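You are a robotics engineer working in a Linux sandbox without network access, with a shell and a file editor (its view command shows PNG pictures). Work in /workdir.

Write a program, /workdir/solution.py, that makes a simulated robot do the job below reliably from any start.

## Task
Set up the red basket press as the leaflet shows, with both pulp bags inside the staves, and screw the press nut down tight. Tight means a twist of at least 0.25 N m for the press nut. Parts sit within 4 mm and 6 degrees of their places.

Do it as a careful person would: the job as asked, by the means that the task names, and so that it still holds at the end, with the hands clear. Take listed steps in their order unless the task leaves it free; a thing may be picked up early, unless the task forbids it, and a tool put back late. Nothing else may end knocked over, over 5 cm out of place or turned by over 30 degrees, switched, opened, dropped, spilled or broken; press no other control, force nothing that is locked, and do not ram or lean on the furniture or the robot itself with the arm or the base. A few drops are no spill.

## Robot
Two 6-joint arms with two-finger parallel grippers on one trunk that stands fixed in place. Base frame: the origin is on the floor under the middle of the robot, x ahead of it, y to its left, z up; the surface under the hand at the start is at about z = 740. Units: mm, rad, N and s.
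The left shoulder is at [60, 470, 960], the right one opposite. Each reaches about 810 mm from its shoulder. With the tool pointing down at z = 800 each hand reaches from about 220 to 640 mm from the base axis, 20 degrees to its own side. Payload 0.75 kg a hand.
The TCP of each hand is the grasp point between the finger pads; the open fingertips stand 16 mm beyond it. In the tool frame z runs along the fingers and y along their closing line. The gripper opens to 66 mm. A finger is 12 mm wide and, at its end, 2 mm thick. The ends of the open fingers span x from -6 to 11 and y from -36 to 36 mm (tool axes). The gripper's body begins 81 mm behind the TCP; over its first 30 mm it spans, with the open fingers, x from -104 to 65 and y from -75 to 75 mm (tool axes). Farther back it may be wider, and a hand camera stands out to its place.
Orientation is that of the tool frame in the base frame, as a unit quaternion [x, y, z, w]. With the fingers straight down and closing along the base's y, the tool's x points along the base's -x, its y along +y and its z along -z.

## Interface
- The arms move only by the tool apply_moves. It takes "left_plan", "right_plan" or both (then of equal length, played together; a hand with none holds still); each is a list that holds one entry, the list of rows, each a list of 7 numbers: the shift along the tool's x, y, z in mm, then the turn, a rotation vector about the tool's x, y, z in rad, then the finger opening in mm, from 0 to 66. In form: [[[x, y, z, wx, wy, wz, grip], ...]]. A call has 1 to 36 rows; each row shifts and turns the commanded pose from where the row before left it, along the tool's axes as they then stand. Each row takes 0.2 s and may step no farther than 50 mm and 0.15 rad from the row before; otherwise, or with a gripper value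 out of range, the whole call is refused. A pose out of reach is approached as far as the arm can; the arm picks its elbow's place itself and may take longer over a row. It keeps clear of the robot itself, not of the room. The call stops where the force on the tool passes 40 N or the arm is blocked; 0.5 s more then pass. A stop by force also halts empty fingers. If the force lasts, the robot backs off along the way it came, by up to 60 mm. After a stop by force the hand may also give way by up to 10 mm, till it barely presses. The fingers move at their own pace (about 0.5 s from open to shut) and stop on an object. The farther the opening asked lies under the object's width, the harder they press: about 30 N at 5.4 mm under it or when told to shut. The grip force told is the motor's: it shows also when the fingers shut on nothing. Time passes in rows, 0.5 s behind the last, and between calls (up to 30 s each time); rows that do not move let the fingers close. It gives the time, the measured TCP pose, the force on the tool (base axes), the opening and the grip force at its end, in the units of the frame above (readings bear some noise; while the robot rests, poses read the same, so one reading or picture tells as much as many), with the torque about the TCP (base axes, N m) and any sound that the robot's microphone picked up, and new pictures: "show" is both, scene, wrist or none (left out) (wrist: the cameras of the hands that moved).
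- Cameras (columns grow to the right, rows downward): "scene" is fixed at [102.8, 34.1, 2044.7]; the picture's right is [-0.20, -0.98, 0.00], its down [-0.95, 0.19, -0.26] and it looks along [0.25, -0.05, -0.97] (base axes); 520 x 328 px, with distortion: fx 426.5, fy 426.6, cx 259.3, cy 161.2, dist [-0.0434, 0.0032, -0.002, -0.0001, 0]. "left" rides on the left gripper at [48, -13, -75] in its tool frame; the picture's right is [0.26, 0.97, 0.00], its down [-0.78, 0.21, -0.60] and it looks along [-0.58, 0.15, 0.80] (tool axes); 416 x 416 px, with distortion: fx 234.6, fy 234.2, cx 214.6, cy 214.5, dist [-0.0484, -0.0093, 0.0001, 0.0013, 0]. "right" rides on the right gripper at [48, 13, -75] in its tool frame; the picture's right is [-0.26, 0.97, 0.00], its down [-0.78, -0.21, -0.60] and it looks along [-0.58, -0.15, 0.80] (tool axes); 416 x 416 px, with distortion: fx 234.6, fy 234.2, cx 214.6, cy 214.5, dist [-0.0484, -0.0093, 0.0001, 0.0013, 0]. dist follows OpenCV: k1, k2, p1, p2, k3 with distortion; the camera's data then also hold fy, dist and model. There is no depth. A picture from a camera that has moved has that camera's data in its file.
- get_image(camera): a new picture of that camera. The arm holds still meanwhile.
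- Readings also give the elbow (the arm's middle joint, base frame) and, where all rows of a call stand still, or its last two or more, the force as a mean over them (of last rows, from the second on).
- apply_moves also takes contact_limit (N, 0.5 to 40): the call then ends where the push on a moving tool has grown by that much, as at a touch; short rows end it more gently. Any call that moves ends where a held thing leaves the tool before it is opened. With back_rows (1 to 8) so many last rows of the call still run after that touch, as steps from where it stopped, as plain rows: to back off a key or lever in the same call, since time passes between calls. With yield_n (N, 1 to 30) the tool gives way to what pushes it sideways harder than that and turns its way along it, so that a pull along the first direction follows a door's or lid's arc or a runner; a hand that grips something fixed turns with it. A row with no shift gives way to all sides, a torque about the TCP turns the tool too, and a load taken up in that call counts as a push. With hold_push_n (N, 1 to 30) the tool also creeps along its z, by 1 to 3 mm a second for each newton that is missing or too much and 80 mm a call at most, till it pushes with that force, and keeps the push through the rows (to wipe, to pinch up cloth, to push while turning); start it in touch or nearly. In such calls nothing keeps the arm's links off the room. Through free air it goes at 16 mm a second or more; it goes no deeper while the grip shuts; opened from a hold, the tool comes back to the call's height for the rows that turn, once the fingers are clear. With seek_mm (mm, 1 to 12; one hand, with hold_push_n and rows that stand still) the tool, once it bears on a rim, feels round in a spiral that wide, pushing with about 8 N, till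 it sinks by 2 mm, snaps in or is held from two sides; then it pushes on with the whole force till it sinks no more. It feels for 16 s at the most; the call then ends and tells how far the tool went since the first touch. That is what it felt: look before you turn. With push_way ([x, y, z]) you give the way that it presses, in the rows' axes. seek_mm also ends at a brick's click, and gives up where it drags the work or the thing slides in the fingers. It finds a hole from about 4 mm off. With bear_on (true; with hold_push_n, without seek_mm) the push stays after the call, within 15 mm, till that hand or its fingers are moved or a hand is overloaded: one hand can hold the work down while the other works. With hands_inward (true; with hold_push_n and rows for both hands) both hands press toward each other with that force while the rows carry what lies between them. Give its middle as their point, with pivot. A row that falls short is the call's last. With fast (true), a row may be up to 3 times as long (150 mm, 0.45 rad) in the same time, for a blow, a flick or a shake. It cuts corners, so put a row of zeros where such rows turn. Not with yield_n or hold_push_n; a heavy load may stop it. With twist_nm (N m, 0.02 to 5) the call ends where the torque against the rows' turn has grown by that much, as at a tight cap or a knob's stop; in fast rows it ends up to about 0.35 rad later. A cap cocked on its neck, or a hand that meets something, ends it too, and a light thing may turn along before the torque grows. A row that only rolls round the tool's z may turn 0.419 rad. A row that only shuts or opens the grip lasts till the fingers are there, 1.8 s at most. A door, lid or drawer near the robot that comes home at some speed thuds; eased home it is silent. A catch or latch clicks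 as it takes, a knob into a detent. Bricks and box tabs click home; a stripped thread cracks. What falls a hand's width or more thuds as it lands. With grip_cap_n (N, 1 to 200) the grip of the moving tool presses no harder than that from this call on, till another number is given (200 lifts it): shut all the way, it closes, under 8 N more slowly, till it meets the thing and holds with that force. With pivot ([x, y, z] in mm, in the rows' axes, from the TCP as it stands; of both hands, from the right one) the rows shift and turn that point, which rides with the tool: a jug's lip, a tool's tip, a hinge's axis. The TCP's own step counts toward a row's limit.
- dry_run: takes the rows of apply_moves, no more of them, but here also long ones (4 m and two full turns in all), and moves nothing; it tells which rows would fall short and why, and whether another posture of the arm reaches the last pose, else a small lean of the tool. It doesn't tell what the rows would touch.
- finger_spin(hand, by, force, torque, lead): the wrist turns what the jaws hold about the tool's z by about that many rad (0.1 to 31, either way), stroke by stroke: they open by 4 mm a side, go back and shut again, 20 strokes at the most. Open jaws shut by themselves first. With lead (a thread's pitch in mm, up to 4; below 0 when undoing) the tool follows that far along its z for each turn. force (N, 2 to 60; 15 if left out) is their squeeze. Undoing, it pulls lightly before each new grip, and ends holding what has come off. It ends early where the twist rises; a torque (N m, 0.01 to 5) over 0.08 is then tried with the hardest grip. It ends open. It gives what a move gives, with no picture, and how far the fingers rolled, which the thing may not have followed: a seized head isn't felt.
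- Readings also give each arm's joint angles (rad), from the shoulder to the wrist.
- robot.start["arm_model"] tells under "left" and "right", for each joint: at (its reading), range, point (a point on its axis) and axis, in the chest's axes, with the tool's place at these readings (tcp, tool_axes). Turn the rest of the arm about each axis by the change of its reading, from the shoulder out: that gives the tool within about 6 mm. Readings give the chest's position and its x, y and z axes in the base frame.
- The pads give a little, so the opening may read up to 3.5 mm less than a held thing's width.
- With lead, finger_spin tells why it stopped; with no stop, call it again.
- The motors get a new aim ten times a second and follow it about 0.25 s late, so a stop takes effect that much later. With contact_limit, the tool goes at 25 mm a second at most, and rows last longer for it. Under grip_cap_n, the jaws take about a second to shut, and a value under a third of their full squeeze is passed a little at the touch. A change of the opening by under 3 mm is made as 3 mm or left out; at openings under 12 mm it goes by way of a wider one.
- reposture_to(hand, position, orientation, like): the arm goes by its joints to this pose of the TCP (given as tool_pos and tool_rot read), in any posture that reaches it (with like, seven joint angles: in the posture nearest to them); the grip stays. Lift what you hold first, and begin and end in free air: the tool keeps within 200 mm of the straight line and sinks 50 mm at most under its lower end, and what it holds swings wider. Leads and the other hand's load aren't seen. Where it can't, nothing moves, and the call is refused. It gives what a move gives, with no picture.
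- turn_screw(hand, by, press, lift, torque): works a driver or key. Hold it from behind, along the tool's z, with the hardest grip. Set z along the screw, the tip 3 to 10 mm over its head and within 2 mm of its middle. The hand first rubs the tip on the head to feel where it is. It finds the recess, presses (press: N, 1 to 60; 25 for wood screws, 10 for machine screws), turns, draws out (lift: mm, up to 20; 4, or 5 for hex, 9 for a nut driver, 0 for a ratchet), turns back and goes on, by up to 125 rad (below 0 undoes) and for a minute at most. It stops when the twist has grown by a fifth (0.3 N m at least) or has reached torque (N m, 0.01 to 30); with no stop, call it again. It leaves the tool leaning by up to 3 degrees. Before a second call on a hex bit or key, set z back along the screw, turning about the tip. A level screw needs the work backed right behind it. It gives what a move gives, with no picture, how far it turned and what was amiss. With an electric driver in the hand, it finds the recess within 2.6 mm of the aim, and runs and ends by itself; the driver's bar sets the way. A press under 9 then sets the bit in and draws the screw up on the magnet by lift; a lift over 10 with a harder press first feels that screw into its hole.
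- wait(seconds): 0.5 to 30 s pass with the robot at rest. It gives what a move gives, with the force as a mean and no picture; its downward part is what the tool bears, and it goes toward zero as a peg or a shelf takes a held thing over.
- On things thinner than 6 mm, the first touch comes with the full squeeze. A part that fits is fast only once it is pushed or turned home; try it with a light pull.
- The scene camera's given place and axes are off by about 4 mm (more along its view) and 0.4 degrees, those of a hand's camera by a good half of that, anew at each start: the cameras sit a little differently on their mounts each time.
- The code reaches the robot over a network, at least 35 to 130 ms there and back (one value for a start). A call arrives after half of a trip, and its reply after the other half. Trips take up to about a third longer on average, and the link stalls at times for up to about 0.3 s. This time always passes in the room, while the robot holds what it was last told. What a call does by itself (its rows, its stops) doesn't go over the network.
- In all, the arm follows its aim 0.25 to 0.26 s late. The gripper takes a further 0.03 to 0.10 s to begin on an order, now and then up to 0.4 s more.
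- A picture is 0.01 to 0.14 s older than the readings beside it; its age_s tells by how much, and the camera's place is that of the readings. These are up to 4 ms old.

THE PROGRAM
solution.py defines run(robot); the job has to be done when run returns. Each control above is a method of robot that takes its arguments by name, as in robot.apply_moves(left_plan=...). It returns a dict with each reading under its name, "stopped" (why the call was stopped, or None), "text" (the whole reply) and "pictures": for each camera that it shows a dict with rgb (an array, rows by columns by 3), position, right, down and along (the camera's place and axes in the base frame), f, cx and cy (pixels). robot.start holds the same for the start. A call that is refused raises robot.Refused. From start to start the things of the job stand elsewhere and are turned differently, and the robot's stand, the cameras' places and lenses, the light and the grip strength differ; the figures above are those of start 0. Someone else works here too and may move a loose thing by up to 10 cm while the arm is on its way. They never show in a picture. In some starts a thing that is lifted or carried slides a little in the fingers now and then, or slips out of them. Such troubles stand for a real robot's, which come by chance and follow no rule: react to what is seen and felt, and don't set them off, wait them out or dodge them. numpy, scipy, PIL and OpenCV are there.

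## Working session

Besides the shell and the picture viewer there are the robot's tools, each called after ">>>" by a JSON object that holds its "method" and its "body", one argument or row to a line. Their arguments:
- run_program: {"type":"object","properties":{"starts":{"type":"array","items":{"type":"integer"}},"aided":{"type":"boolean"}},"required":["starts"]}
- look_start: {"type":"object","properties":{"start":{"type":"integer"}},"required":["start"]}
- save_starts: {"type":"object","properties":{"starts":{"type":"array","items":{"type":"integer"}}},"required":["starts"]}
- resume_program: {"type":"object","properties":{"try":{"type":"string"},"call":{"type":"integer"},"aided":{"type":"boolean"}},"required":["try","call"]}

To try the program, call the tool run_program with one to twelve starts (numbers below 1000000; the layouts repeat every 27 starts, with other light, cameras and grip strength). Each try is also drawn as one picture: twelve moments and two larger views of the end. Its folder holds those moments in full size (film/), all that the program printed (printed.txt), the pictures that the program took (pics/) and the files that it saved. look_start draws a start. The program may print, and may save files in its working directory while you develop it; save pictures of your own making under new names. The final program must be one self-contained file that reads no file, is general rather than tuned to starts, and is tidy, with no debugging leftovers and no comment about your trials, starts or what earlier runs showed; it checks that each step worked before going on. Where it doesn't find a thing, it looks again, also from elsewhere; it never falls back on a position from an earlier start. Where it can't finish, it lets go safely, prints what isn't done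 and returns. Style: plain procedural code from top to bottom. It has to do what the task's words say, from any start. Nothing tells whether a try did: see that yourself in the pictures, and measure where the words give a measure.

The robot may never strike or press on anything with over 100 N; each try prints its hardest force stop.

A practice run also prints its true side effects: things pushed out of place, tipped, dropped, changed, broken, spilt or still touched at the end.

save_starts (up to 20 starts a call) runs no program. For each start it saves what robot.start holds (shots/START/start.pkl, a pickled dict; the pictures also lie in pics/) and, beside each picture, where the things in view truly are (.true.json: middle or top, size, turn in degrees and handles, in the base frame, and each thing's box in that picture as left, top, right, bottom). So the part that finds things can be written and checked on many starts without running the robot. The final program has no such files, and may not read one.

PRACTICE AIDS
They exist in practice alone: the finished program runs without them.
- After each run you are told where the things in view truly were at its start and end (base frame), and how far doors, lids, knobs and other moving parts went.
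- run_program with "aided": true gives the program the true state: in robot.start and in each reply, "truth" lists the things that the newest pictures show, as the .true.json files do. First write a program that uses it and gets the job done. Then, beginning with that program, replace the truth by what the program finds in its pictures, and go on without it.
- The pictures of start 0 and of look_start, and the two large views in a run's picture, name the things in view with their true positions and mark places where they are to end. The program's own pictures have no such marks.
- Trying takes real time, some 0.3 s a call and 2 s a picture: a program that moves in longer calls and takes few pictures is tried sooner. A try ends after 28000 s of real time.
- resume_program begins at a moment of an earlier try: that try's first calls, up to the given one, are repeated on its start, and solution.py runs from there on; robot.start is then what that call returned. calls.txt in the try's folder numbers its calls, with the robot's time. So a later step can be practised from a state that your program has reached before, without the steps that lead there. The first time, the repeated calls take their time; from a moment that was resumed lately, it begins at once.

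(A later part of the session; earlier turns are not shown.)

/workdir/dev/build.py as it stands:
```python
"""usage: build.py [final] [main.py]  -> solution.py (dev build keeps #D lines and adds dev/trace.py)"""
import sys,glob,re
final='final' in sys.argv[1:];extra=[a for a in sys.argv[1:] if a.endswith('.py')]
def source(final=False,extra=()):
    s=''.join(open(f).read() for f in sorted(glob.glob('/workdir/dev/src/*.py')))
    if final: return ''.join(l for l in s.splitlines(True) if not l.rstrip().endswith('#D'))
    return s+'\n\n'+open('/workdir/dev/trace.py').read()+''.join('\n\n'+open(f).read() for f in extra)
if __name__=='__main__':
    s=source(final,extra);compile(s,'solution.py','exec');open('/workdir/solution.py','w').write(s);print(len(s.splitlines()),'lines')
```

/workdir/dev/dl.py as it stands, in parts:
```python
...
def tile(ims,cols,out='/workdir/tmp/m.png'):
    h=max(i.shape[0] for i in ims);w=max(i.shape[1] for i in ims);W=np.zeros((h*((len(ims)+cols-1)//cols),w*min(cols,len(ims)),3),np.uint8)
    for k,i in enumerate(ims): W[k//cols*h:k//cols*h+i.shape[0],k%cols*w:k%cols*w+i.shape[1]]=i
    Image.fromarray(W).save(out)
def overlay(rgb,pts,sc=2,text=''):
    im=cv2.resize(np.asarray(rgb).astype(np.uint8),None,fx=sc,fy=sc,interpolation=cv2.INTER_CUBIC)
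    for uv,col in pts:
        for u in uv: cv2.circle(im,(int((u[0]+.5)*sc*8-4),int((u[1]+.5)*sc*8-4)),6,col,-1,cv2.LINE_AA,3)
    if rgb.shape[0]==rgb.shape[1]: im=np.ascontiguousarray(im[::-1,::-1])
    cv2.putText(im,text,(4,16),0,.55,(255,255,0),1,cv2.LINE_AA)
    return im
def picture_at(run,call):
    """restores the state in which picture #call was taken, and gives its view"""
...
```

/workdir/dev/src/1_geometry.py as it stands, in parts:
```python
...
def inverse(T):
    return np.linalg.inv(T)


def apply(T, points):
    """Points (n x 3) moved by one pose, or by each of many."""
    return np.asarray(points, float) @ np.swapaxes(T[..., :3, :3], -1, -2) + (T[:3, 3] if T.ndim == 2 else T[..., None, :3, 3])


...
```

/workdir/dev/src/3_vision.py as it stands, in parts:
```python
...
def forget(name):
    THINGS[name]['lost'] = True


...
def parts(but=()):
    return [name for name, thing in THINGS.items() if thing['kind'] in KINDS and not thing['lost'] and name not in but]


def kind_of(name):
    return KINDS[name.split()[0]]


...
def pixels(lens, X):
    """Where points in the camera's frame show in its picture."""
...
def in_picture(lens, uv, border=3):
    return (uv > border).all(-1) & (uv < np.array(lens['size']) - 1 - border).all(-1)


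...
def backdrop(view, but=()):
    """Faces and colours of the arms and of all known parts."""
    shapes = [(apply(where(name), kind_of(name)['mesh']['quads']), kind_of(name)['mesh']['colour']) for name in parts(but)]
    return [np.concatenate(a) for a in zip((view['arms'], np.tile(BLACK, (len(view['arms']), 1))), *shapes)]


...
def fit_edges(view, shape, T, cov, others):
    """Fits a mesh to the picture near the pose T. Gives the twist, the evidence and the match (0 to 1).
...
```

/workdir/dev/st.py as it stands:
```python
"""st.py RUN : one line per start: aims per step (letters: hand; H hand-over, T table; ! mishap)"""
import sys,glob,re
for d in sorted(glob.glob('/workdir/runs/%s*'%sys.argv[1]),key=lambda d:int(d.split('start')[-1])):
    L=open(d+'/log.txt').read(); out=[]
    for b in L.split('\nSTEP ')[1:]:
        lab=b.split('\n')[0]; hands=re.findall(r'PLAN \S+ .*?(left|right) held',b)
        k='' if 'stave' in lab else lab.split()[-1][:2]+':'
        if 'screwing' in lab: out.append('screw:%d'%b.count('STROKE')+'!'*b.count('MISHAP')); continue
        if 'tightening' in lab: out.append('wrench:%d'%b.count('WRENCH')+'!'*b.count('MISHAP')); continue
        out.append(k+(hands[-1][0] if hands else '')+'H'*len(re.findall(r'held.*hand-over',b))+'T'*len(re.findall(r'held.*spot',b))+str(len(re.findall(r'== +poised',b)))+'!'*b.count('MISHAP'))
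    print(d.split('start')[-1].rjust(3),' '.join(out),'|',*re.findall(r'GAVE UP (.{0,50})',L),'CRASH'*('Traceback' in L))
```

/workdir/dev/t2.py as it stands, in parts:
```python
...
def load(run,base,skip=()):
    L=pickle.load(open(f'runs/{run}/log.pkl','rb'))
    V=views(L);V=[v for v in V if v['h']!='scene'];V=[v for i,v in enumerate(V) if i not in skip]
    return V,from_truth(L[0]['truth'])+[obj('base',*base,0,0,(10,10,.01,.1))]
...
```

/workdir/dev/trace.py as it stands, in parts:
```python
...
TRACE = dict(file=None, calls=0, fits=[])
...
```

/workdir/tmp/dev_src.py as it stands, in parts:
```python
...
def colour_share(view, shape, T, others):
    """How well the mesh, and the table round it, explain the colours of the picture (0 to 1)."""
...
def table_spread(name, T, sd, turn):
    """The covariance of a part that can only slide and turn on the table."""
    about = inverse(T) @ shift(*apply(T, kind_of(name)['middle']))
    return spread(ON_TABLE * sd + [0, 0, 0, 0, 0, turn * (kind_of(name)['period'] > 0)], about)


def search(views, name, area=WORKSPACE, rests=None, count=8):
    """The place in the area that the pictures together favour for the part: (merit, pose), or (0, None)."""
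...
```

>>> {"method": "run_program", "body": {
  "starts": [4,5,6,7,9,10,12,15,17,18,20,21]
}}

```text
start 4: the program ran to its end; ended at 836 s after 374 calls; force stops 0; side effects: none; picture: runs/032_start4/film.png
truly, at the start (base frame, mm): oak stave middle [340.0, 201.0, 803.0], turned -70.0 degrees; oak stave middle [356.0, 154.0, 803.0], turned -70.0 degrees; oak stave middle [373.0, 107.0, 803.0], turned -70.0 degrees; oak stave middle [402.0, 223.0, 803.0], turned -70.0 degrees; oak stave middle [419.0, 176.0, 803.0], turned -70.0 degrees; oak stave middle [436.0, 129.0, 803.0], turned -70.0 degrees; oak stave middle [464.0, 245.0, 803.0], turned -70.0 degrees; oak stave middle [481.0, 198.0, 803.0], turned -70.0 degrees; oak stave middle [498.0, 151.0, 803.0], turned -70.0 degrees; oak stave middle [526.0, 268.0, 803.0], turned -70.0 degrees; oak stave middle [543.0, 221.0, 803.0], turned -70.0 degrees; oak stave middle [560.0, 174.0, 803.0], turned -70.0 degrees; pulp bag middle [370.0, 8.0, 775.0], turned -135.0 degrees; pulp bag middle [323.0, -108.0, 775.0], turned 99.0 degrees; iron hoop middle [554.0, -260.0, 751.0], turned 143.0 degrees; pressing plate middle [346.0, -269.0, 765.0], turned 177.0 degrees
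truly, at the end (base frame, mm): oak stave middle [336.0, 201.0, 803.0], turned -70.0 degrees; oak stave middle [353.0, 154.0, 803.0], turned -70.0 degrees; oak stave middle [371.0, 107.0, 803.0], turned -70.0 degrees; oak stave middle [498.0, -1.0, 825.0], turned -30.0 degrees; oak stave middle [519.0, -78.0, 825.0], turned -120.0 degrees; oak stave middle [433.0, 130.0, 803.0], turned -70.0 degrees; oak stave middle [518.0, -22.0, 825.0], turned -60.0 degrees; oak stave middle [442.0, -1.0, 825.0], turned -150.0 degrees; oak stave middle [495.0, 153.0, 803.0], turned -70.0 degrees; oak stave middle [526.0, -50.0, 825.0], turned -90.0 degrees; oak stave middle [470.0, 6.0, 825.0], turned 0.0 degrees; oak stave middle [498.0, -99.0, 825.0], turned -150.0 degrees; pulp bag middle [443.0, -50.0, 805.0], turned 90.0 degrees; pulp bag middle [495.0, -48.0, 805.0], turned -90.0 degrees; iron hoop middle [554.0, -260.0, 751.0], turned 143.0 degrees; pressing plate middle [346.0, -269.0, 765.0], turned 177.0 degrees
Not done: stave 8 of 12 and all that follows, because the fingers did not get round the stave 1.

start 5: the program ran to its end; ended at 125 s after 49 calls; force stops 0; side effects: none; picture: runs/032_start5/film.png
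truly, at the start (base frame, mm): oak stave middle [317.0, 274.0, 803.0], turned -95.0 degrees; oak stave middle [313.0, 224.0, 803.0], turned -95.0 degrees; oak stave middle [309.0, 174.0, 803.0], turned -95.0 degrees; oak stave middle [383.0, 268.0, 803.0], turned -95.0 degrees; oak stave middle [379.0, 219.0, 803.0], turned -95.0 degrees; oak stave middle [375.0, 169.0, 803.0], turned -95.0 degrees; oak stave middle [449.0, 263.0, 803.0], turned -95.0 degrees; oak stave middle [445.0, 213.0, 803.0], turned -95.0 degrees; oak stave middle [441.0, 164.0, 803.0], turned -95.0 degrees; oak stave middle [514.0, 258.0, 803.0], turned -95.0 degrees; oak stave middle [510.0, 208.0, 803.0], turned -95.0 degrees; oak stave middle [506.0, 158.0, 803.0], turned -95.0 degrees; pulp bag middle [312.0, 26.0, 775.0], turned 98.0 degrees; pulp bag middle [294.0, -113.0, 775.0], turned 108.0 degrees; iron hoop middle [507.0, -240.0, 751.0], turned -9.0 degrees; pressing plate middle [338.0, -246.0, 765.0], turned -82.0 degrees
truly, at the end (base frame, mm): oak stave middle [317.0, 274.0, 803.0], turned -95.0 degrees; oak stave middle [313.0, 224.0, 803.0], turned -95.0 degrees; oak stave middle [309.0, 174.0, 803.0], turned -95.0 degrees; oak stave middle [383.0, 268.0, 803.0], turned -95.0 degrees; oak stave middle [379.0, 219.0, 803.0], turned -95.0 degrees; oak stave middle [375.0, 169.0, 803.0], turned -95.0 degrees; oak stave middle [449.0, 263.0, 803.0], turned -95.0 degrees; oak stave middle [445.0, 213.0, 803.0], turned -95.0 degrees; oak stave middle [441.0, 164.0, 803.0], turned -95.0 degrees; oak stave middle [514.0, 258.0, 803.0], turned -95.0 degrees; oak stave middle [510.0, 208.0, 803.0], turned -95.0 degrees; oak stave middle [506.0, 158.0, 803.0], turned -95.0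 degrees; pulp bag middle [312.0, 26.0, 775.0], turned 98.0 degrees; pulp bag middle [294.0, -113.0, 775.0], turned 108.0 degrees; iron hoop middle [507.0, -240.0, 751.0], turned -9.0 degrees; pressing plate middle [338.0, -246.0, 765.0], turned -82.0 degrees
Not done: finding the parts and all that follows, because the nut was not found.

start 6: the program ran to its end; ended at 336 s after 145 calls; force stops 0; side effects: none; picture: runs/032_start6/film.png
truly, at the start (base frame, mm): oak stave middle [411.0, 274.0, 803.0], turned -95.0 degrees; oak stave middle [406.0, 224.0, 803.0], turned -95.0 degrees; oak stave middle [402.0, 175.0, 803.0], turned -95.0 degrees; oak stave middle [477.0, 268.0, 803.0], turned -95.0 degrees; oak stave middle [472.0, 219.0, 803.0], turned -95.0 degrees; oak stave middle [468.0, 169.0, 803.0], turned -95.0 degrees; oak stave middle [542.0, 263.0, 803.0], turned -95.0 degrees; oak stave middle [538.0, 213.0, 803.0], turned -95.0 degrees; oak stave middle [534.0, 163.0, 803.0], turned -95.0 degrees; oak stave middle [608.0, 257.0, 803.0], turned -95.0 degrees; oak stave middle [604.0, 207.0, 803.0], turned -95.0 degrees; oak stave middle [599.0, 157.0, 803.0], turned -95.0 degrees; pulp bag middle [337.0, 231.0, 775.0], turned 92.0 degrees; pulp bag middle [380.0, -17.0, 775.0], turned -116.0 degrees; iron hoop middle [556.0, -260.0, 751.0], turned -170.0 degrees; pressing plate middle [356.0, -205.0, 765.0], turned -158.0 degrees
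truly, at the end (base frame, mm): oak stave middle [411.0, 274.0, 803.0], turned -95.0 degrees; oak stave middle [406.0, 224.0, 803.0], turned -95.0 degrees; oak stave middle [402.0, 175.0, 803.0], turned -95.0 degrees; oak stave middle [477.0, 268.0, 803.0], turned -95.0 degrees; oak stave middle [472.0, 219.0, 803.0], turned -95.0 degrees; oak stave middle [468.0, 169.0, 803.0], turned -95.0 degrees; oak stave middle [542.0, 263.0, 803.0], turned -95.0 degrees; oak stave middle [538.0, 213.0, 803.0], turned -95.0 degrees; oak stave middle [534.0, 163.0, 803.0], turned -95.0 degrees; oak stave middle [608.0, 257.0, 803.0], turned -95.0 degrees; oak stave middle [604.0, 207.0, 803.0], turned -95.0 degrees; oak stave middle [599.0, 157.0, 803.0], turned -95.0 degrees; pulp bag middle [548.0, -53.0, 805.0], turned -94.0 degrees; pulp bag middle [338.0, -102.0, 759.0], turned -113.0 degrees; iron hoop middle [556.0, -260.0, 751.0], turned -170.0 degrees; pressing plate middle [356.0, -205.0, 765.0], turned -158.0 degrees
Not done: the near pulp bag and all that follows, because no hand can bring the bag 0 to its place.

start 7: the program ran to its end; ended at 125 s after 49 calls; force stops 0; side effects: none; picture: runs/032_start7/film.png
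truly, at the start (base frame, mm): oak stave middle [349.0, 289.0, 803.0], turned -100.0 degrees; oak stave middle [340.0, 239.0, 803.0], turned -100.0 degrees; oak stave middle [332.0, 190.0, 803.0], turned -100.0 degrees; oak stave middle [414.0, 277.0, 803.0], turned -100.0 degrees; oak stave middle [405.0, 228.0, 803.0], turned -100.0 degrees; oak stave middle [397.0, 178.0, 803.0], turned -100.0 degrees; oak stave middle [479.0, 265.0, 803.0], turned -100.0 degrees; oak stave middle [470.0, 216.0, 803.0], turned -100.0 degrees; oak stave middle [461.0, 167.0, 803.0], turned -100.0 degrees; oak stave middle [544.0, 253.0, 803.0], turned -100.0 degrees; oak stave middle [535.0, 204.0, 803.0], turned -100.0 degrees; oak stave middle [526.0, 155.0, 803.0], turned -100.0 degrees; pulp bag middle [323.0, -8.0, 775.0], turned 60.0 degrees; pulp bag middle [338.0, -121.0, 775.0], turned -54.0 degrees; iron hoop middle [495.0, -279.0, 751.0], turned 178.0 degrees; pressing plate middle [301.0, -250.0, 765.0], turned -169.0 degrees
truly, at the end (base frame, mm): oak stave middle [349.0, 289.0, 803.0], turned -100.0 degrees; oak stave middle [340.0, 239.0, 803.0], turned -100.0 degrees; oak stave middle [332.0, 190.0, 803.0], turned -100.0 degrees; oak stave middle [414.0, 277.0, 803.0], turned -100.0 degrees; oak stave middle [405.0, 228.0, 803.0], turned -100.0 degrees; oak stave middle [397.0, 178.0, 803.0], turned -100.0 degrees; oak stave middle [479.0, 265.0, 803.0], turned -100.0 degrees; oak stave middle [470.0, 216.0, 803.0], turned -100.0 degrees; oak stave middle [461.0, 167.0, 803.0], turned -100.0 degrees; oak stave middle [544.0, 253.0, 803.0], turned -100.0 degrees; oak stave middle [535.0, 204.0, 803.0], turned -100.0 degrees; oak stave middle [526.0, 155.0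, 803.0], turned -100.0 degrees; pulp bag middle [323.0, -8.0, 775.0], turned 60.0 degrees; pulp bag middle [338.0, -121.0, 775.0], turned -54.0 degrees; iron hoop middle [495.0, -279.0, 751.0], turned 178.0 degrees; pressing plate middle [301.0, -250.0, 765.0], turned -169.0 degrees
Not done: finding the parts and all that follows, because the washer was not found.

start 9: the program ran to its end; ended at 1370 s after 670 calls; force stops 0; side effects: none; picture: runs/032_start9/film.png
truly, at the start (base frame, mm): oak stave middle [381.0, 294.0, 803.0], turned -70.0 degrees; oak stave middle [398.0, 247.0, 803.0], turned -70.0 degrees; oak stave middle [416.0, 200.0, 803.0], turned -70.0 degrees; oak stave middle [443.0, 317.0, 803.0], turned -70.0 degrees; oak stave middle [460.0, 270.0, 803.0], turned -70.0 degrees; oak stave middle [478.0, 223.0, 803.0], turned -70.0 degrees; oak stave middle [505.0, 340.0, 803.0], turned -70.0 degrees; oak stave middle [522.0, 293.0, 803.0], turned -70.0 degrees; oak stave middle [540.0, 246.0, 803.0], turned -70.0 degrees; oak stave middle [567.0, 363.0, 803.0], turned -70.0 degrees; oak stave middle [584.0, 316.0, 803.0], turned -70.0 degrees; oak stave middle [601.0, 269.0, 803.0], turned -70.0 degrees; pulp bag middle [265.0, 247.0, 775.0], turned 105.0 degrees; pulp bag middle [303.0, -14.0, 775.0], turned -92.0 degrees; iron hoop middle [481.0, -218.0, 751.0], turned -21.0 degrees; pressing plate middle [311.0, -248.0, 765.0], turned -73.0 degrees
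truly, at the end (base frame, mm): oak stave middle [422.0, 28.0, 825.0], turned 60.0 degrees; oak stave middle [414.0, 0.0, 825.0], turned 90.0 degrees; oak stave middle [470.0, 56.0, 825.0], turned -180.0 degrees; oak stave middle [442.0, 48.0, 825.0], turned 30.0 degrees; oak stave middle [422.0, -28.0, 825.0], turned 120.0 degrees; oak stave middle [498.0, 49.0, 825.0], turned 150.0 degrees; oak stave middle [498.0, -48.0, 825.0], turned -150.0 degrees; oak stave middle [442.0, -48.0, 825.0], turned -30.0 degrees; oak stave middle [519.0, 28.0, 825.0], turned -60.0 degrees; oak stave middle [518.0, -28.0, 825.0], turned -120.0 degrees; oak stave middle [470.0, -56.0, 825.0], turned 180.0 degrees; oak stave middle [526.0, 0.0, 825.0], turned -90.0 degrees; pulp bag middle [445.0, -2.0, 805.0], turned 90.0 degrees; pulp bag middle [496.0, -1.0, 805.0], turned -90.0 degrees; iron hoop middle [469.0, 1.0, 872.0], turned -86.0 degrees; pressing plate middle [470.0, 1.0, 865.0], turned -133.0 degrees
Not done: the block and all that follows, because no hand can bring the block to its place.

start 10: the program ran to its end; ended at 1806 s after 824 calls; force stops 0; side effects: none; picture: runs/032_start10/film.png
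truly, at the start (base frame, mm): oak stave middle [356.0, 292.0, 803.0], turned -113.0 degrees; oak stave middle [336.0, 246.0, 803.0], turned -113.0 degrees; oak stave middle [317.0, 200.0, 803.0], turned -113.0 degrees; oak stave middle [417.0, 266.0, 803.0], turned -113.0 degrees; oak stave middle [397.0, 220.0, 803.0], turned -113.0 degrees; oak stave middle [378.0, 174.0, 803.0], turned -113.0 degrees; oak stave middle [477.0, 241.0, 803.0], turned -113.0 degrees; oak stave middle [458.0, 195.0, 803.0], turned -113.0 degrees; oak stave middle [438.0, 149.0, 803.0], turned -113.0 degrees; oak stave middle [538.0, 215.0, 803.0], turned -113.0 degrees; oak stave middle [519.0, 169.0, 803.0], turned -113.0 degrees; oak stave middle [499.0, 123.0, 803.0], turned -113.0 degrees; pulp bag middle [275.0, 15.0, 775.0], turned 74.0 degrees; pulp bag middle [338.0, -85.0, 775.0], turned 7.0 degrees; iron hoop middle [528.0, -288.0, 751.0], turned -90.0 degrees; pressing plate middle [359.0, -198.0, 765.0], turned -98.0 degrees
truly, at the end (base frame, mm): oak stave middle [526.0, -50.0, 825.0], turned -90.0 degrees; oak stave middle [498.0, -2.0, 825.0], turned -31.0 degrees; oak stave middle [519.0, -78.0, 825.0], turned -120.0 degrees; oak stave middle [518.0, -22.0, 825.0], turned -60.0 degrees; oak stave middle [442.0, -1.0, 825.0], turned -150.0 degrees; oak stave middle [498.0, -99.0, 825.0], turned 30.0 degrees; oak stave middle [470.0, 6.0, 825.0], turned 0.0 degrees; oak stave middle [421.0, -22.0, 825.0], turned -120.0 degrees; oak stave middle [442.0, -98.0, 825.0], turned -30.0 degrees; oak stave middle [414.0, -50.0, 825.0], turned -90.0 degrees; oak stave middle [422.0, -78.0, 825.0], turned -60.0 degrees; oak stave middle [470.0, -106.0, 825.0], turned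 180.0 degrees; iron hoop middle [468.0, -51.0, 872.0], turned 149.0 degrees; pressing plate middle [471.0, -49.0, 865.0], turned -156.0 degrees; pressing block middle [469.0, -49.0, 902.0], turned 90.0 degrees; thrust washer middle [471.0, -51.0, 917.0], turned 141.0 degrees
The press is set up and its nut is tight.

start 12: the program ran to its end; ended at 1767 s after 871 calls; force stops 0; side effects: none; picture: runs/032_start12/film.png
truly, at the start (base frame, mm): oak stave middle [300.0, 181.0, 803.0], turned -88.0 degrees; oak stave middle [301.0, 131.0, 803.0], turned -88.0 degrees; oak stave middle [303.0, 81.0, 803.0], turned -88.0 degrees; oak stave middle [365.0, 184.0, 803.0], turned -88.0 degrees; oak stave middle [367.0, 134.0, 803.0], turned -88.0 degrees; oak stave middle [369.0, 84.0, 803.0], turned -88.0 degrees; oak stave middle [431.0, 186.0, 803.0], turned -88.0 degrees; oak stave middle [433.0, 136.0, 803.0], turned -88.0 degrees; oak stave middle [435.0, 86.0, 803.0], turned -88.0 degrees; oak stave middle [497.0, 189.0, 803.0], turned -88.0 degrees; oak stave middle [499.0, 139.0, 803.0], turned -88.0 degrees; oak stave middle [501.0, 89.0, 803.0], turned -88.0 degrees; pulp bag middle [301.0, -59.0, 775.0], turned 23.0 degrees; pulp bag middle [360.0, -192.0, 775.0], turned 16.0 degrees; iron hoop middle [521.0, -265.0, 751.0], turned 43.0 degrees; pressing plate middle [342.0, -298.0, 765.0], turned 10.0 degrees
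truly, at the end (base frame, mm): oak stave middle [525.0, -100.0, 825.0], turned -90.0 degrees; oak stave middle [470.0, -44.0, 825.0], turned 180.0 degrees; oak stave middle [421.0, -72.0, 825.0], turned -120.0 degrees; oak stave middle [518.0, -128.0, 825.0], turned -120.0 degrees; oak stave middle [415.0, -100.0, 825.0], turned -90.0 degrees; oak stave middle [518.0, -72.0, 825.0], turned -59.0 degrees; oak stave middle [498.0, -148.0, 825.0], turned -149.0 degrees; oak stave middle [422.0, -128.0, 825.0], turned -60.0 degrees; oak stave middle [498.0, -51.0, 825.0], turned -30.0 degrees; oak stave middle [470.0, -156.0, 825.0], turned 180.0 degrees; oak stave middle [442.0, -148.0, 825.0], turned -30.0 degrees; iron hoop middle [467.0, -100.0, 872.0], turned -111.0 degrees; pressing plate middle [469.0, -100.0, 865.0], turned -72.0 degrees; pressing block middle [471.0, -100.0, 902.0], turned -91.0 degrees; thrust washer middle [470.0, -99.0, 917.0], turned -136.0 degrees; press nut middle [470.0, -100.0, 931.0], turned -87.0 degrees
The press is set up and its nut is tight.

start 15: the program ran to its end; ended at 1878 s after 877 calls; force stops 0; side effects: none; picture: runs/032_start15/film.png
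truly, at the start (base frame, mm): oak stave middle [340.0, 296.0, 803.0], turned -94.0 degrees; oak stave middle [337.0, 246.0, 803.0], turned -94.0 degrees; oak stave middle [333.0, 196.0, 803.0], turned -94.0 degrees; oak stave middle [406.0, 292.0, 803.0], turned -94.0 degrees; oak stave middle [403.0, 242.0, 803.0], turned -94.0 degrees; oak stave middle [399.0, 192.0, 803.0], turned -94.0 degrees; oak stave middle [472.0, 287.0, 803.0], turned -94.0 degrees; oak stave middle [468.0, 237.0, 803.0], turned -94.0 degrees; oak stave middle [465.0, 187.0, 803.0], turned -94.0 degrees; oak stave middle [538.0, 282.0, 803.0], turned -94.0 degrees; oak stave middle [534.0, 232.0, 803.0], turned -94.0 degrees; oak stave middle [531.0, 183.0, 803.0], turned -94.0 degrees; pulp bag middle [346.0, 63.0, 775.0], turned -161.0 degrees; pulp bag middle [356.0, -32.0, 775.0], turned 26.0 degrees; iron hoop middle [585.0, -138.0, 751.0], turned -39.0 degrees; pressing plate middle [365.0, -299.0, 765.0], turned -149.0 degrees
truly, at the end (base frame, mm): oak stave middle [576.0, 50.0, 825.0], turned -90.0 degrees; oak stave middle [568.0, 23.0, 825.0], turned -119.0 degrees; oak stave middle [520.0, -6.0, 825.0], turned 0.0 degrees; oak stave middle [568.0, 78.0, 825.0], turned 119.0 degrees; oak stave middle [548.0, 2.0, 825.0], turned -150.0 degrees; oak stave middle [492.0, 2.0, 825.0], turned -30.0 degrees; oak stave middle [548.0, 99.0, 825.0], turned -30.0 degrees; oak stave middle [492.0, 99.0, 825.0], turned -150.0 degrees; oak stave middle [471.0, 22.0, 825.0], turned -60.0 degrees; oak stave middle [520.0, 106.0, 825.0], turned 0.0 degrees; iron hoop middle [518.0, 50.0, 872.0], turned 17.0 degrees; pressing plate middle [521.0, 51.0, 865.0], turned 166.0 degrees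; pressing block middle [521.0, 51.0, 902.0], turned -90.0 degrees; thrust washer middle [519.0, 50.0, 917.0], turned -151.0 degrees; press nut middle [520.0, 50.0, 931.0], turned -141.0 degrees; stave holder middle [433.0, 240.0, 755.0], turned -94.0 degrees
The press is set up and its nut is tight.

start 17: the program ran to its end; ended at 1136 s after 558 calls; force stops 0; side effects: none; picture: runs/032_start17/film.png
truly, at the start (base frame, mm): oak stave middle [347.0, 304.0, 803.0], turned -90.0 degrees; oak stave middle [347.0, 254.0, 803.0], turned -90.0 degrees; oak stave middle [347.0, 204.0, 803.0], turned -90.0 degrees; oak stave middle [413.0, 305.0, 803.0], turned -90.0 degrees; oak stave middle [413.0, 255.0, 803.0], turned -90.0 degrees; oak stave middle [413.0, 205.0, 803.0], turned -90.0 degrees; oak stave middle [479.0, 305.0, 803.0], turned -90.0 degrees; oak stave middle [479.0, 255.0, 803.0], turned -90.0 degrees; oak stave middle [479.0, 205.0, 803.0], turned -90.0 degrees; oak stave middle [545.0, 305.0, 803.0], turned -90.0 degrees; oak stave middle [545.0, 255.0, 803.0], turned -90.0 degrees; oak stave middle [545.0, 205.0, 803.0], turned -90.0 degrees; pulp bag middle [326.0, 62.0, 775.0], turned -151.0 degrees; pulp bag middle [315.0, -112.0, 775.0], turned -152.0 degrees; iron hoop middle [521.0, -164.0, 751.0], turned -93.0 degrees; pressing plate middle [332.0, -290.0, 765.0], turned 27.0 degrees
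truly, at the end (base frame, mm): oak stave middle [518.0, -28.0, 825.0], turned -120.0 degrees; oak stave middle [470.0, -56.0, 825.0], turned 0.0 degrees; oak stave middle [526.0, 0.0, 825.0], turned -90.0 degrees; oak stave middle [442.0, 49.0, 825.0], turned 30.0 degrees; oak stave middle [442.0, -48.0, 825.0], turned 150.0 degrees; oak stave middle [518.0, 28.0, 825.0], turned 120.0 degrees; oak stave middle [421.0, 28.0, 825.0], turned 60.0 degrees; oak stave middle [422.0, -28.0, 825.0], turned 120.0 degrees; oak stave middle [498.0, 49.0, 825.0], turned 150.0 degrees; oak stave middle [498.0, -48.0, 825.0], turned -150.0 degrees; oak stave middle [414.0, 0.0, 825.0], turned 90.0 degrees; oak stave middle [470.0, 56.0, 825.0], turned 0.0 degrees; pulp bag middle [496.0, -3.0, 805.0], turned -91.0 degrees; pulp bag middle [445.0, -3.0, 805.0], turned 90.0 degrees; iron hoop middle [469.0, 0.0, 872.0], turned -34.0 degrees; pressing plate middle [469.0, 1.0, 865.0], turned -16.0 degrees
Not done: the block and all that follows, because no hand can bring the block to its place.

start 18: the program ran to its end; ended at 1087 s after 516 calls; force stops 0; side effects: none; picture: runs/032_start18/film.png
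truly, at the start (base frame, mm): oak stave middle [392.0, 259.0, 803.0], turned -60.0 degrees; oak stave middle [417.0, 216.0, 803.0], turned -60.0 degrees; oak stave middle [442.0, 173.0, 803.0], turned -60.0 degrees; oak stave middle [449.0, 293.0, 803.0], turned -60.0 degrees; oak stave middle [474.0, 250.0, 803.0], turned -60.0 degrees; oak stave middle [499.0, 206.0, 803.0], turned -60.0 degrees; oak stave middle [506.0, 326.0, 803.0], turned -60.0 degrees; oak stave middle [531.0, 283.0, 803.0], turned -60.0 degrees; oak stave middle [556.0, 240.0, 803.0], turned -60.0 degrees; oak stave middle [563.0, 360.0, 803.0], turned -60.0 degrees; oak stave middle [588.0, 316.0, 803.0], turned -60.0 degrees; oak stave middle [613.0, 273.0, 803.0], turned -60.0 degrees; pulp bag middle [306.0, 66.0, 775.0], turned -82.0 degrees; pulp bag middle [338.0, -74.0, 775.0], turned 167.0 degrees; iron hoop middle [526.0, -170.0, 751.0], turned 57.0 degrees; pressing plate middle [311.0, -205.0, 765.0], turned 132.0 degrees
truly, at the end (base frame, mm): oak stave middle [442.0, -48.0, 825.0], turned 150.0 degrees; oak stave middle [519.0, 28.0, 825.0], turned 120.0 degrees; oak stave middle [470.0, 56.0, 825.0], turned 0.0 degrees; oak stave middle [498.0, -47.0, 825.0], turned -150.0 degrees; oak stave middle [414.0, 0.0, 825.0], turned 90.0 degrees; oak stave middle [498.0, 49.0, 825.0], turned -30.0 degrees; oak stave middle [442.0, 49.0, 825.0], turned 30.0 degrees; oak stave middle [470.0, -55.0, 825.0], turned -180.0 degrees; oak stave middle [526.0, 0.0, 825.0], turned -91.0 degrees; oak stave middle [518.0, -28.0, 825.0], turned -121.0 degrees; oak stave middle [422.0, 28.0, 825.0], turned -120.0 degrees; oak stave middle [422.0, -28.0, 825.0], turned -60.0 degrees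; pulp bag middle [445.0, 2.0, 805.0], turned 89.0 degrees; pulp bag middle [495.0, 2.0, 805.0], turned -90.0 degrees; iron hoop middle [469.0, 2.0, 872.0], turned 155.0 degrees; pressing plate middle [469.0, 0.0, 865.0], turned 157.0 degrees
Not done: the block and all that follows, because no hand can bring the block to its place.

start 20: the program ran to its end; ended at 126 s after 49 calls; force stops 0; side effects: none; picture: runs/032_start20/film.png
truly, at the start (base frame, mm): oak stave middle [395.0, 258.0, 803.0], turned -108.0 degrees; oak stave middle [380.0, 211.0, 803.0], turned -108.0 degrees; oak stave middle [364.0, 163.0, 803.0], turned -108.0 degrees; oak stave middle [458.0, 238.0, 803.0], turned -108.0 degrees; oak stave middle [442.0, 190.0, 803.0], turned -108.0 degrees; oak stave middle [427.0, 143.0, 803.0], turned -108.0 degrees; oak stave middle [521.0, 217.0, 803.0], turned -108.0 degrees; oak stave middle [505.0, 170.0, 803.0], turned -108.0 degrees; oak stave middle [489.0, 122.0, 803.0], turned -108.0 degrees; oak stave middle [583.0, 197.0, 803.0], turned -108.0 degrees; oak stave middle [568.0, 149.0, 803.0], turned -108.0 degrees; oak stave middle [552.0, 102.0, 803.0], turned -108.0 degrees; pulp bag middle [322.0, 6.0, 775.0], turned 19.0 degrees; pulp bag middle [301.0, -172.0, 775.0], turned 38.0 degrees; iron hoop middle [532.0, -290.0, 751.0], turned -46.0 degrees; pressing plate middle [333.0, -351.0, 765.0], turned -128.0 degrees
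truly, at the end (base frame, mm): oak stave middle [395.0, 258.0, 803.0], turned -108.0 degrees; oak stave middle [380.0, 211.0, 803.0], turned -108.0 degrees; oak stave middle [364.0, 163.0, 803.0], turned -108.0 degrees; oak stave middle [458.0, 238.0, 803.0], turned -108.0 degrees; oak stave middle [442.0, 190.0, 803.0], turned -108.0 degrees; oak stave middle [427.0, 143.0, 803.0], turned -108.0 degrees; oak stave middle [521.0, 217.0, 803.0], turned -108.0 degrees; oak stave middle [505.0, 170.0, 803.0], turned -108.0 degrees; oak stave middle [489.0, 122.0, 803.0], turned -108.0 degrees; oak stave middle [583.0, 197.0, 803.0], turned -108.0 degrees; oak stave middle [568.0, 149.0, 803.0], turned -108.0 degrees; oak stave middle [552.0, 102.0, 803.0], turned -108.0 degrees; pulp bag middle [322.0, 6.0, 775.0], turned 19.0 degrees; pulp bag middle [301.0, -172.0, 775.0], turned 38.0 degrees; iron hoop middle [532.0, -290.0, 751.0], turned -46.0 degrees; pressing plate middle [333.0, -351.0, 765.0], turned -128.0 degrees
Not done: finding the parts and all that follows, because the nut was not found.

start 21: the program ran to its end; ended at 2418 s after 1213 calls; force stops 0; side effects: none; picture: runs/032_start21/film.png
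truly, at the start (base frame, mm): oak stave middle [410.0, 357.0, 803.0], turned -87.0 degrees; oak stave middle [412.0, 307.0, 803.0], turned -87.0 degrees; oak stave middle [415.0, 257.0, 803.0], turned -87.0 degrees; oak stave middle [475.0, 360.0, 803.0], turned -87.0 degrees; oak stave middle [478.0, 310.0, 803.0], turned -87.0 degrees; oak stave middle [481.0, 260.0, 803.0], turned -87.0 degrees; oak stave middle [541.0, 364.0, 803.0], turned -87.0 degrees; oak stave middle [544.0, 314.0, 803.0], turned -87.0 degrees; oak stave middle [547.0, 264.0, 803.0], turned -87.0 degrees; oak stave middle [607.0, 367.0, 803.0], turned -87.0 degrees; oak stave middle [610.0, 317.0, 803.0], turned -87.0 degrees; oak stave middle [612.0, 267.0, 803.0], turned -87.0 degrees; pulp bag middle [362.0, 114.0, 775.0], turned -18.0 degrees; pulp bag middle [379.0, -40.0, 775.0], turned 129.0 degrees; iron hoop middle [517.0, -177.0, 751.0], turned 93.0 degrees; pressing plate middle [369.0, -178.0, 765.0], turned -153.0 degrees
truly, at the end (base frame, mm): oak stave middle [492.0, 2.0, 825.0], turned 150.0 degrees; oak stave middle [464.0, 50.0, 825.0], turned 90.0 degrees; oak stave middle [568.0, 78.0, 825.0], turned -60.0 degrees; oak stave middle [520.0, 106.0, 825.0], turned 180.0 degrees; oak stave middle [575.0, 50.0, 825.0], turned -90.0 degrees; oak stave middle [472.0, 22.0, 825.0], turned 120.0 degrees; oak stave middle [492.0, 99.0, 825.0], turned -150.0 degrees; oak stave middle [520.0, -6.0, 825.0], turned 1.0 degrees; oak stave middle [548.0, 99.0, 825.0], turned -30.0 degrees; pulp bag middle [546.0, 49.0, 805.0], turned -91.0 degrees; iron hoop middle [517.0, 51.0, 872.0], turned 18.0 degrees; pressing plate middle [520.0, 50.0, 865.0], turned -111.0 degrees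; pressing block middle [521.0, 49.0, 902.0], turned 90.0 degrees; thrust washer middle [520.0, 49.0, 917.0], turned -81.0 degrees; press nut middle [520.0, 50.0, 931.0], turned -55.0 degrees; pusher block middle [360.0, 675.0, 755.0], turned -90.0 degrees
Not done: tightening the nut and all that follows, because the nut is not on the spindle.
```

```bash
cd /workdir; python dev/st.py 032; for s in 4 6 9 10 12 15 17 18 21; do echo "== $s"; grep -hE "MISHAP|^END|STOP|text:" runs/032_start$s/log.txt | grep -v "twist_nm" | sed 's/  */ /g' | cut -c1-170 | head -14; done
```

```text
  4 ba:r1 ba:l1 l1 l1 l1 l1 rH1 rH3 rH1 0!!!!!!! | the fingers did not get round the stave 1 
  5  | the nut was not found 
  6 ba:l1 ba:lT0!!!!!!! | no hand can bring the bag 0 to its place 
  7  | the washer was not found 
  9 ba:l1 ba:l1 rH2 rH1 l1 l4! rH1 l1 l3 l2 l4! l1 l1 l4! ho:r1 pl:r1 bl:0!!!!!!! | no hand can bring the block to its place 
 10 ba:r1 ba:l1 rH1 l3 l1 l1 rH1 r1 rH1 rH1 l1 rH1 rH3 rH1 ho:r1 pl:r2 bl:r1! wa:r1 nu:r1 screw:25 wrench:3!! | 
 12 ba:r1 ba:r2 r2 rH1 l3 l1 r4! r1 rH1 rH1 r1 r1 r2 rH1 ho:r1 pl:r1 bl:r2! wa:r1 nu:r1 screw:24 wrench:3 | 
 15 ba:l2 ba:r1 l2 rH1 rH2 l1 l2 l1 l3 l1 l1 l1 l1 l1 ho:r1 pl:r1 bl:r5! wa:r1 nu:lT1 screw:28 wrench:3!! | 
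 17 ba:l1 ba:lT1 rH2 l3 l1 rH1 l1 l2 l1 l1 l3! l1 l1 l1 ho:r1 pl:r1 bl:0!!!!!!! | no hand can bring the block to its place 
 18 ba:r1 ba:rT1 rH1 l1 l1 rH1 rH1 l1 l1 l2 l2 l1 l1 l1 ho:r1 pl:r1! bl:0!!!!!!! | no hand can bring the block to its place 
 20  | the nut was not found 
 21 ba:l1 ba:l1 rH16!!!!! rH3 l1 l1 l6! l1 l1 l1 l2 l1 l1 l1 ho:r1 pl:r2 bl:r7!! wa:r1 nu:lT1! screw:26 wrench:2!!!!!!! | the nut is not on the spindle 
== 4
MISHAP #319 the fingers did not get round the stave 1
MISHAP #327 the fingers did not get round the stave 1
MISHAP #335 the fingers did not get round the stave 1
MISHAP #344 the fingers did not get round the stave 1
MISHAP #352 the fingers did not get round the stave 1
MISHAP #360 the fingers did not get round the stave 1
MISHAP #369 the fingers did not get round the stave 1
END calls 374 real 1136 cpu 143
== 6
MISHAP #73 the bag 0 is not where it was
MISHAP #89 the bag 0 is not where it was
MISHAP #101 the bag 0 is not where it was
MISHAP #107 the right arm has no clear way
MISHAP #109 the right arm has no clear way
MISHAP #121 the bag 0 is not where it was
MISHAP #141 no hand can bring the bag 0 to its place
END calls 145 real 496 cpu 76
== 9
MISHAP #237 the stave 2 would not go in
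MISHAP #452 the stave 9 would not go in
MISHAP #580 the stave 0 would not go in
MISHAP #655 no hand can bring the block to its place
MISHAP #657 no hand can bring the block to its place
MISHAP #659 no hand can bring the block to its place
MISHAP #661 no hand can bring the block to its place
MISHAP #663 no hand can bring the block to its place
MISHAP #665 no hand can bring the block to its place
MISHAP #667 no hand can bring the block to its place
END calls 670 real 1787 cpu 145
== 10
MISHAP #547 the block is not where it was
MISHAP #807 the right arm has no clear way
MISHAP #810 the right arm has no clear way
END calls 824 real 2386 cpu 258
== 12
MISHAP #293 the stave 1 would not go in
 move#586 right 17 lag [ 353.5 -133.4 -21.4 46.4 -55.5 878.7] at [ 552.3 -273.7 894.4] F [ 0.4 -0.7 -1.3] gap 0.0 STOP stopped in row 7 (right hand): the held thing left 
MISHAP #586 the right arm was stopped (stopped in row 7 (right hand): the held thing left the tool; the commanded pose is now the measured one)
END calls 871 real 2272 cpu 134
== 15
MISHAP #560 the block would not go in
 move#682 left 2 lag [ -5.6 14. 12.3 -21.2 7.9 7. ] at [523.9 49.2 968.4] F [-0.5 1.2 2.4] gap 0.0 STOP stopped in row 2 (left hand): the held thing left the tool; the co
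MISHAP #860 the left arm has no clear way
MISHAP #863 the left arm has no clear way
END calls 877 real 2403 cpu 203
== 17
MISHAP #363 the stave 0 is not where it was
MISHAP #542 no hand can bring the block to its place
MISHAP #544 no hand can bring the block to its place
MISHAP #546 no hand can bring the block to its place
MISHAP #548 no hand can bring the block to its place
MISHAP #550 no hand can bring the block to its place
MISHAP #552 no hand can bring the block to its place
MISHAP #554 no hand can bring the block to its place
END calls 558 real 1515 cpu 127
== 18
 move#471 right 8 lag [ 0.9 -2.1 -5.9 6.3 -0.1 -11.4] at [ 313.8 -201.5 826.4] F [-0.7 0.4 -1.4] gap 0.0 STOP stopped in row 8 (right hand): the held thing left the tool;
MISHAP #471 the right arm was stopped (stopped in row 8 (right hand): the held thing left the tool; the commanded pose is now the measured one)
MISHAP #498 no hand can bring the block to its place
MISHAP #500 no hand can bring the block to its place
MISHAP #502 no hand can bring the block to its place
MISHAP #504 no hand can bring the block to its place
MISHAP #506 no hand can bring the block to its place
MISHAP #509 no hand can bring the block to its place
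MISHAP #512 no hand can bring the block to its place
END calls 516 real 1477 cpu 154
== 21
MISHAP #133 the stave 5 would not go in
MISHAP #178 the stave 5 would not go in
MISHAP #227 the stave 5 would not go in
MISHAP #280 the stave 5 would not go in
MISHAP #327 the stave 5 would not go in
MISHAP #516 the stave 1 would not go in
MISHAP #848 the block would not go in
MISHAP #890 the block would not go in
MISHAP #953 the nut is not where it was
 move#1021 left 2 lag [ -3.8 11.8 21.4 -13.3 -6.3 -3.1] at [523.7 64.9 968.4] F [-1.7 0.9 0.8] gap 0.0 STOP stopped in row 1 (left hand): the held thing left the tool; th
MISHAP #1163 the left arm has no clear way
MISHAP #1179 the nut is not on the spindle
MISHAP #1185 the nut is not on the spindle
MISHAP #1191 the nut is not on the spindle
```

```bash
cd /workdir; export OMP_NUM_THREADS=1 OPENBLAS_NUM_THREADS=1; for s in 5 7 20; do echo == $s; grep -h "find" runs/032_start$s/log.txt | sed 's/  */ /g; s/array//' | cut -c1-60 | tr '\n' ';'; echo; done; ls shots | tr '\n' ' '; python - <<'EOF'
import json,glob
for s in range(27):
    T={}
    for f in glob.glob('/workdir/shots/%d/**/*.true.json'%s,recursive=True):
        d=json.load(open(f))
        for t in (d if isinstance(d,list) else d.get('things',d)): 
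            T.setdefault(t['name'],t)
    if s==0: print(list(T), list(T.values())[0])
    g=lambda k:[tuple(int(x) for x in (t.get('middle') or t.get('top'))[:2])+(int(t.get('turn',t.get('turned',0)) or 0),) for n,t in T.items() if k in n]
    print(s,'base',g('press base')or g('base'),'block',g('pressing block'),'nut',g('press nut'),'washer',g('thrust washer'))
EOF
```

```text
== 5
 find leaflet 0.38 (([ 647., -187., 740.]), 0); find base 0.32 (([466., -43., 740.]), 0); find rack 0.27 (([410., 221., 740.]), -4); find hoop 0.25 (([ 501., -242., 740.]), 0); find plate 0.36 (([ 332., -248., 740.]), 0); find bag 0 0.37 (([ 313., -106., 740.]), -165); find bag 1 0.35 (([332., 29., 740.]), -170); find nut 0.13 (([ 346., -369., 740.]), -7); find washer 0.33 (([ 451., -359., 757.]), 0); find block 0.15 (([ 548., -399., 740.]), 67); find nut 0.14 (([ 345., -370., 740.]), -7); find nut 0.13 (([ 342., -370., 740.]), -3); find nut 0.0 (([ 761., -534., 740.]), 39); find nut 0.0 (([ 594., -589., 740.]), 20); find nut 0 None; find nut 0 None; find nut 0 None; find nut 0 None; find nut 0 None; find nut 0 None; find nut 0 None; find nut 0 None; find nut 0 None; find nut 0 None; find nut 0.02 (([797., 323., 740.]), 69); find nut 0 None;
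== 7
 find leaflet 0.39 (([ 654., -147., 740.]), 2); find base 0.3 (([471., -57., 740.]), 0); find rack 0.28 (([440., 214., 740.]), -10); find hoop 0.33 (([ 498., -279., 740.]), 0); find plate 0.45 (([ 303., -249., 740.]), 0); find bag 0 0.37 (([347., -21., 740.]), 150); find bag 1 0.37 (([ 319., -135., 740.]), 36); find nut 0.3 (([ 361., -352., 740.]), 0); find washer 0.15 (([ 446., -411., 757.]), 0); find block 0.32 (([ 615., -397., 740.]), 107); find washer 0.09 (([ 447., -411., 757.]), 0); find washer 0.06 (([ 447., -411., 757.]), 0); find washer 0.02 (([ 657., -590., 757.]), 0); find washer 0.01 (([ 657., -590., 757.]), 0); find washer 0.01 (([ 400., -145., 757.]), 0); find washer 0.01 (([ 400., -145., 757.]), 0); find washer 0.02 (([ 664., -257., 757.]), 0); find washer 0.02 (([ 664., -257., 757.]), 0); find washer 0 None; find washer 0 None; find washer 0.01 (([697., 92., 757.]), 0); find washer 0.01 (([696., 92., 757.]), 0); find washer 0 None; find washer 0 None; find washer 0 None; find washer 0.0 (([787., 321., 757.]), 0);
== 20
 find leaflet 0.37 (([ 683., -135., 740.]), 4); find base 0.33 (([478., -95., 740.]), 0); find rack 0.28 (([483., 182., 740.]), -18); find hoop 0.26 (([ 530., -295., 740.]), 0); find plate 0.31 (([ 330., -354., 740.]), 0); find bag 0 0.4 (([329., -21., 740.]), 110); find bag 1 0.37 (([ 314., -196., 740.]), 128); find nut 0.14 (([ 334., -479., 740.]), 2); find washer 0.21 (([ 483., -499., 757.]), 0); find block 0.26 (([ 704., -430., 740.]), 151); find nut 0.12 (([ 334., -479., 740.]), 1); find nut 0.11 (([ 334., -479., 740.]), 1); find nut 0.01 (([ 499., -526., 740.]), 68); find nut 0 None; find nut 0 None; find nut 0 None; find nut 0.01 (([ 565., -261., 740.]), 67); find nut 0 None; find nut 0 None; find nut 0 None; find nut 0 None; find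 nut 0 None; find nut 0 None; find nut 0 None; find nut 0 None; find nut 0 None;
0 1 10 11 12 13 14 15 16 17 18 19 2 20 21 22 23 24 25 26 27 28 29 3 30 31 32 33 34 35 36 37 38 39 4 5 6 7 8 9 ['oak stave', 'pulp bag', 'iron hoop', 'pressing plate'] {'name': 'oak stave', 'centre': [411.0, 277.0, 803.0], 'size': [21.0, 10.0, 110.0], 'yaw': -94.0, 'tilt': 0, 'foot_top_z': [748.0, 858.0], 'box': [147, 178, 162, 188]}
0 base [] block [] nut [] washer []
1 base [] block [] nut [] washer []
2 base [] block [] nut [] washer []
3 base [] block [] nut [] washer []
4 base [] block [] nut [] washer []
5 base [] block [] nut [] washer []
6 base [] block [] nut [] washer []
7 base [] block [] nut [] washer []
8 base [] block [] nut [] washer []
9 base [] block [] nut [] washer []
10 base [] block [] nut [] washer []
11 base [] block [] nut [] washer []
12 base [] block [] nut [] washer []
13 base [] block [] nut [] washer []
14 base [] block [] nut [] washer []
15 base [] block [] nut [] washer []
16 base [] block [] nut [] washer []
17 base [] block [] nut [] washer []
18 base [] block [] nut [] washer []
19 base [] block [] nut [] washer []
20 base [] block [] nut [] washer []
21 base [] block [] nut [] washer []
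22 base [] block [] nut [] washer []
23 base [] block [] nut [] washer []
24 base [] block [] nut [] washer []
25 base [] block [] nut [] washer []
26 base [] block [] nut [] washer []
```

```bash
cd /workdir; export OMP_NUM_THREADS=1 OPENBLAS_NUM_THREADS=1; cat > dev/v6.py <<'EOF'
exec(open('/workdir/dev/dl.py').read())
ims=[]
for run,name,xy in [('032_start5','nut',(346,-369)),('032_start20','nut',(334,-479)),('032_start7','washer',(446,-411)),('032_start5','block',(548,-399))]:
    d='/workdir/runs/'+run; L=pickle.load(open(d+'/calls.pkl','rb'))[0]
    calls=[c for c,n,k,r in L if n=='get_image'][7:13]
    for c in calls:
        v=picture_at(run,c); 
        uv=pixels(v,apply(inverse(v['camera']),[*xy,750]))
        if not in_picture(v,uv,10): continue
        if name in parts(): forget(name)
        TRACE['search']=[]; m,T=search([v],name,(xy[0]-30,xy[0]+30,xy[1]-30,xy[1]+30))
        if T is None: print(run,c,'none'); continue
        others=backdrop(v,[name,'stand']); f=fit_edges(v,kind_of(name)['mesh'],T,table_spread(name,T,2,.03),others)
        cs=colour_share(v,kind_of(name)['mesh'],T,others)
        print(run,c,v['name'],name,'merit %.2f match %.2f n %d colour %.2f'%(m,f['match'],f['count'],cs))
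        w=70; off=np.clip(uv-w/2,0,np.array(v['size'])-w).astype(int)
        ims.append(overlay(v['rgb'][off[1]:off[1]+w,off[0]:off[0]+w],[],3,'%s %d'%(run[9:],c)))
tile(ims,6)
EOF
python dev/v6.py
```

```text
032_start5 19 right nut merit 0.13 match 0.57 n 59 colour 0.62
032_start5 21 right nut merit 0.07 match 0.48 n 55 colour 0.47
032_start5 28 scene nut merit 0.13 match 0.54 n 45 colour 0.71
032_start5 29 scene nut merit 0.12 match 0.52 n 45 colour 0.73
032_start20 21 right nut merit 0.14 match 0.56 n 71 colour 0.61
032_start20 28 scene nut merit 0.00 match 0.36 n 23 colour 0.22
032_start20 29 scene nut merit 0.01 match 0.38 n 21 colour 0.25
032_start7 19 right washer merit 0.20 match 0.83 n 16 colour 0.38
032_start7 21 right washer merit 0.05 match 0.82 n 20 colour 0.03
032_start7 23 right washer merit 0.10 match 0.79 n 26 colour 0.14
032_start7 28 scene washer merit 0.09 match 0.81 n 11 colour 0.09
032_start7 29 scene washer merit 0.08 match 0.81 n 11 colour 0.08
032_start5 19 right block merit 0.23 match 0.70 n 27 colour 0.84
032_start5 21 right block merit 0.12 match 0.51 n 66 colour 0.78
032_start5 23 right block merit 0.03 match 0.39 n 53 colour 0.73
032_start5 25 none
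032_start5 28 scene block merit 0.17 match 0.59 n 59 colour 0.88
032_start5 29 scene block merit 0.18 match 0.60 n 59 colour 0.90
```

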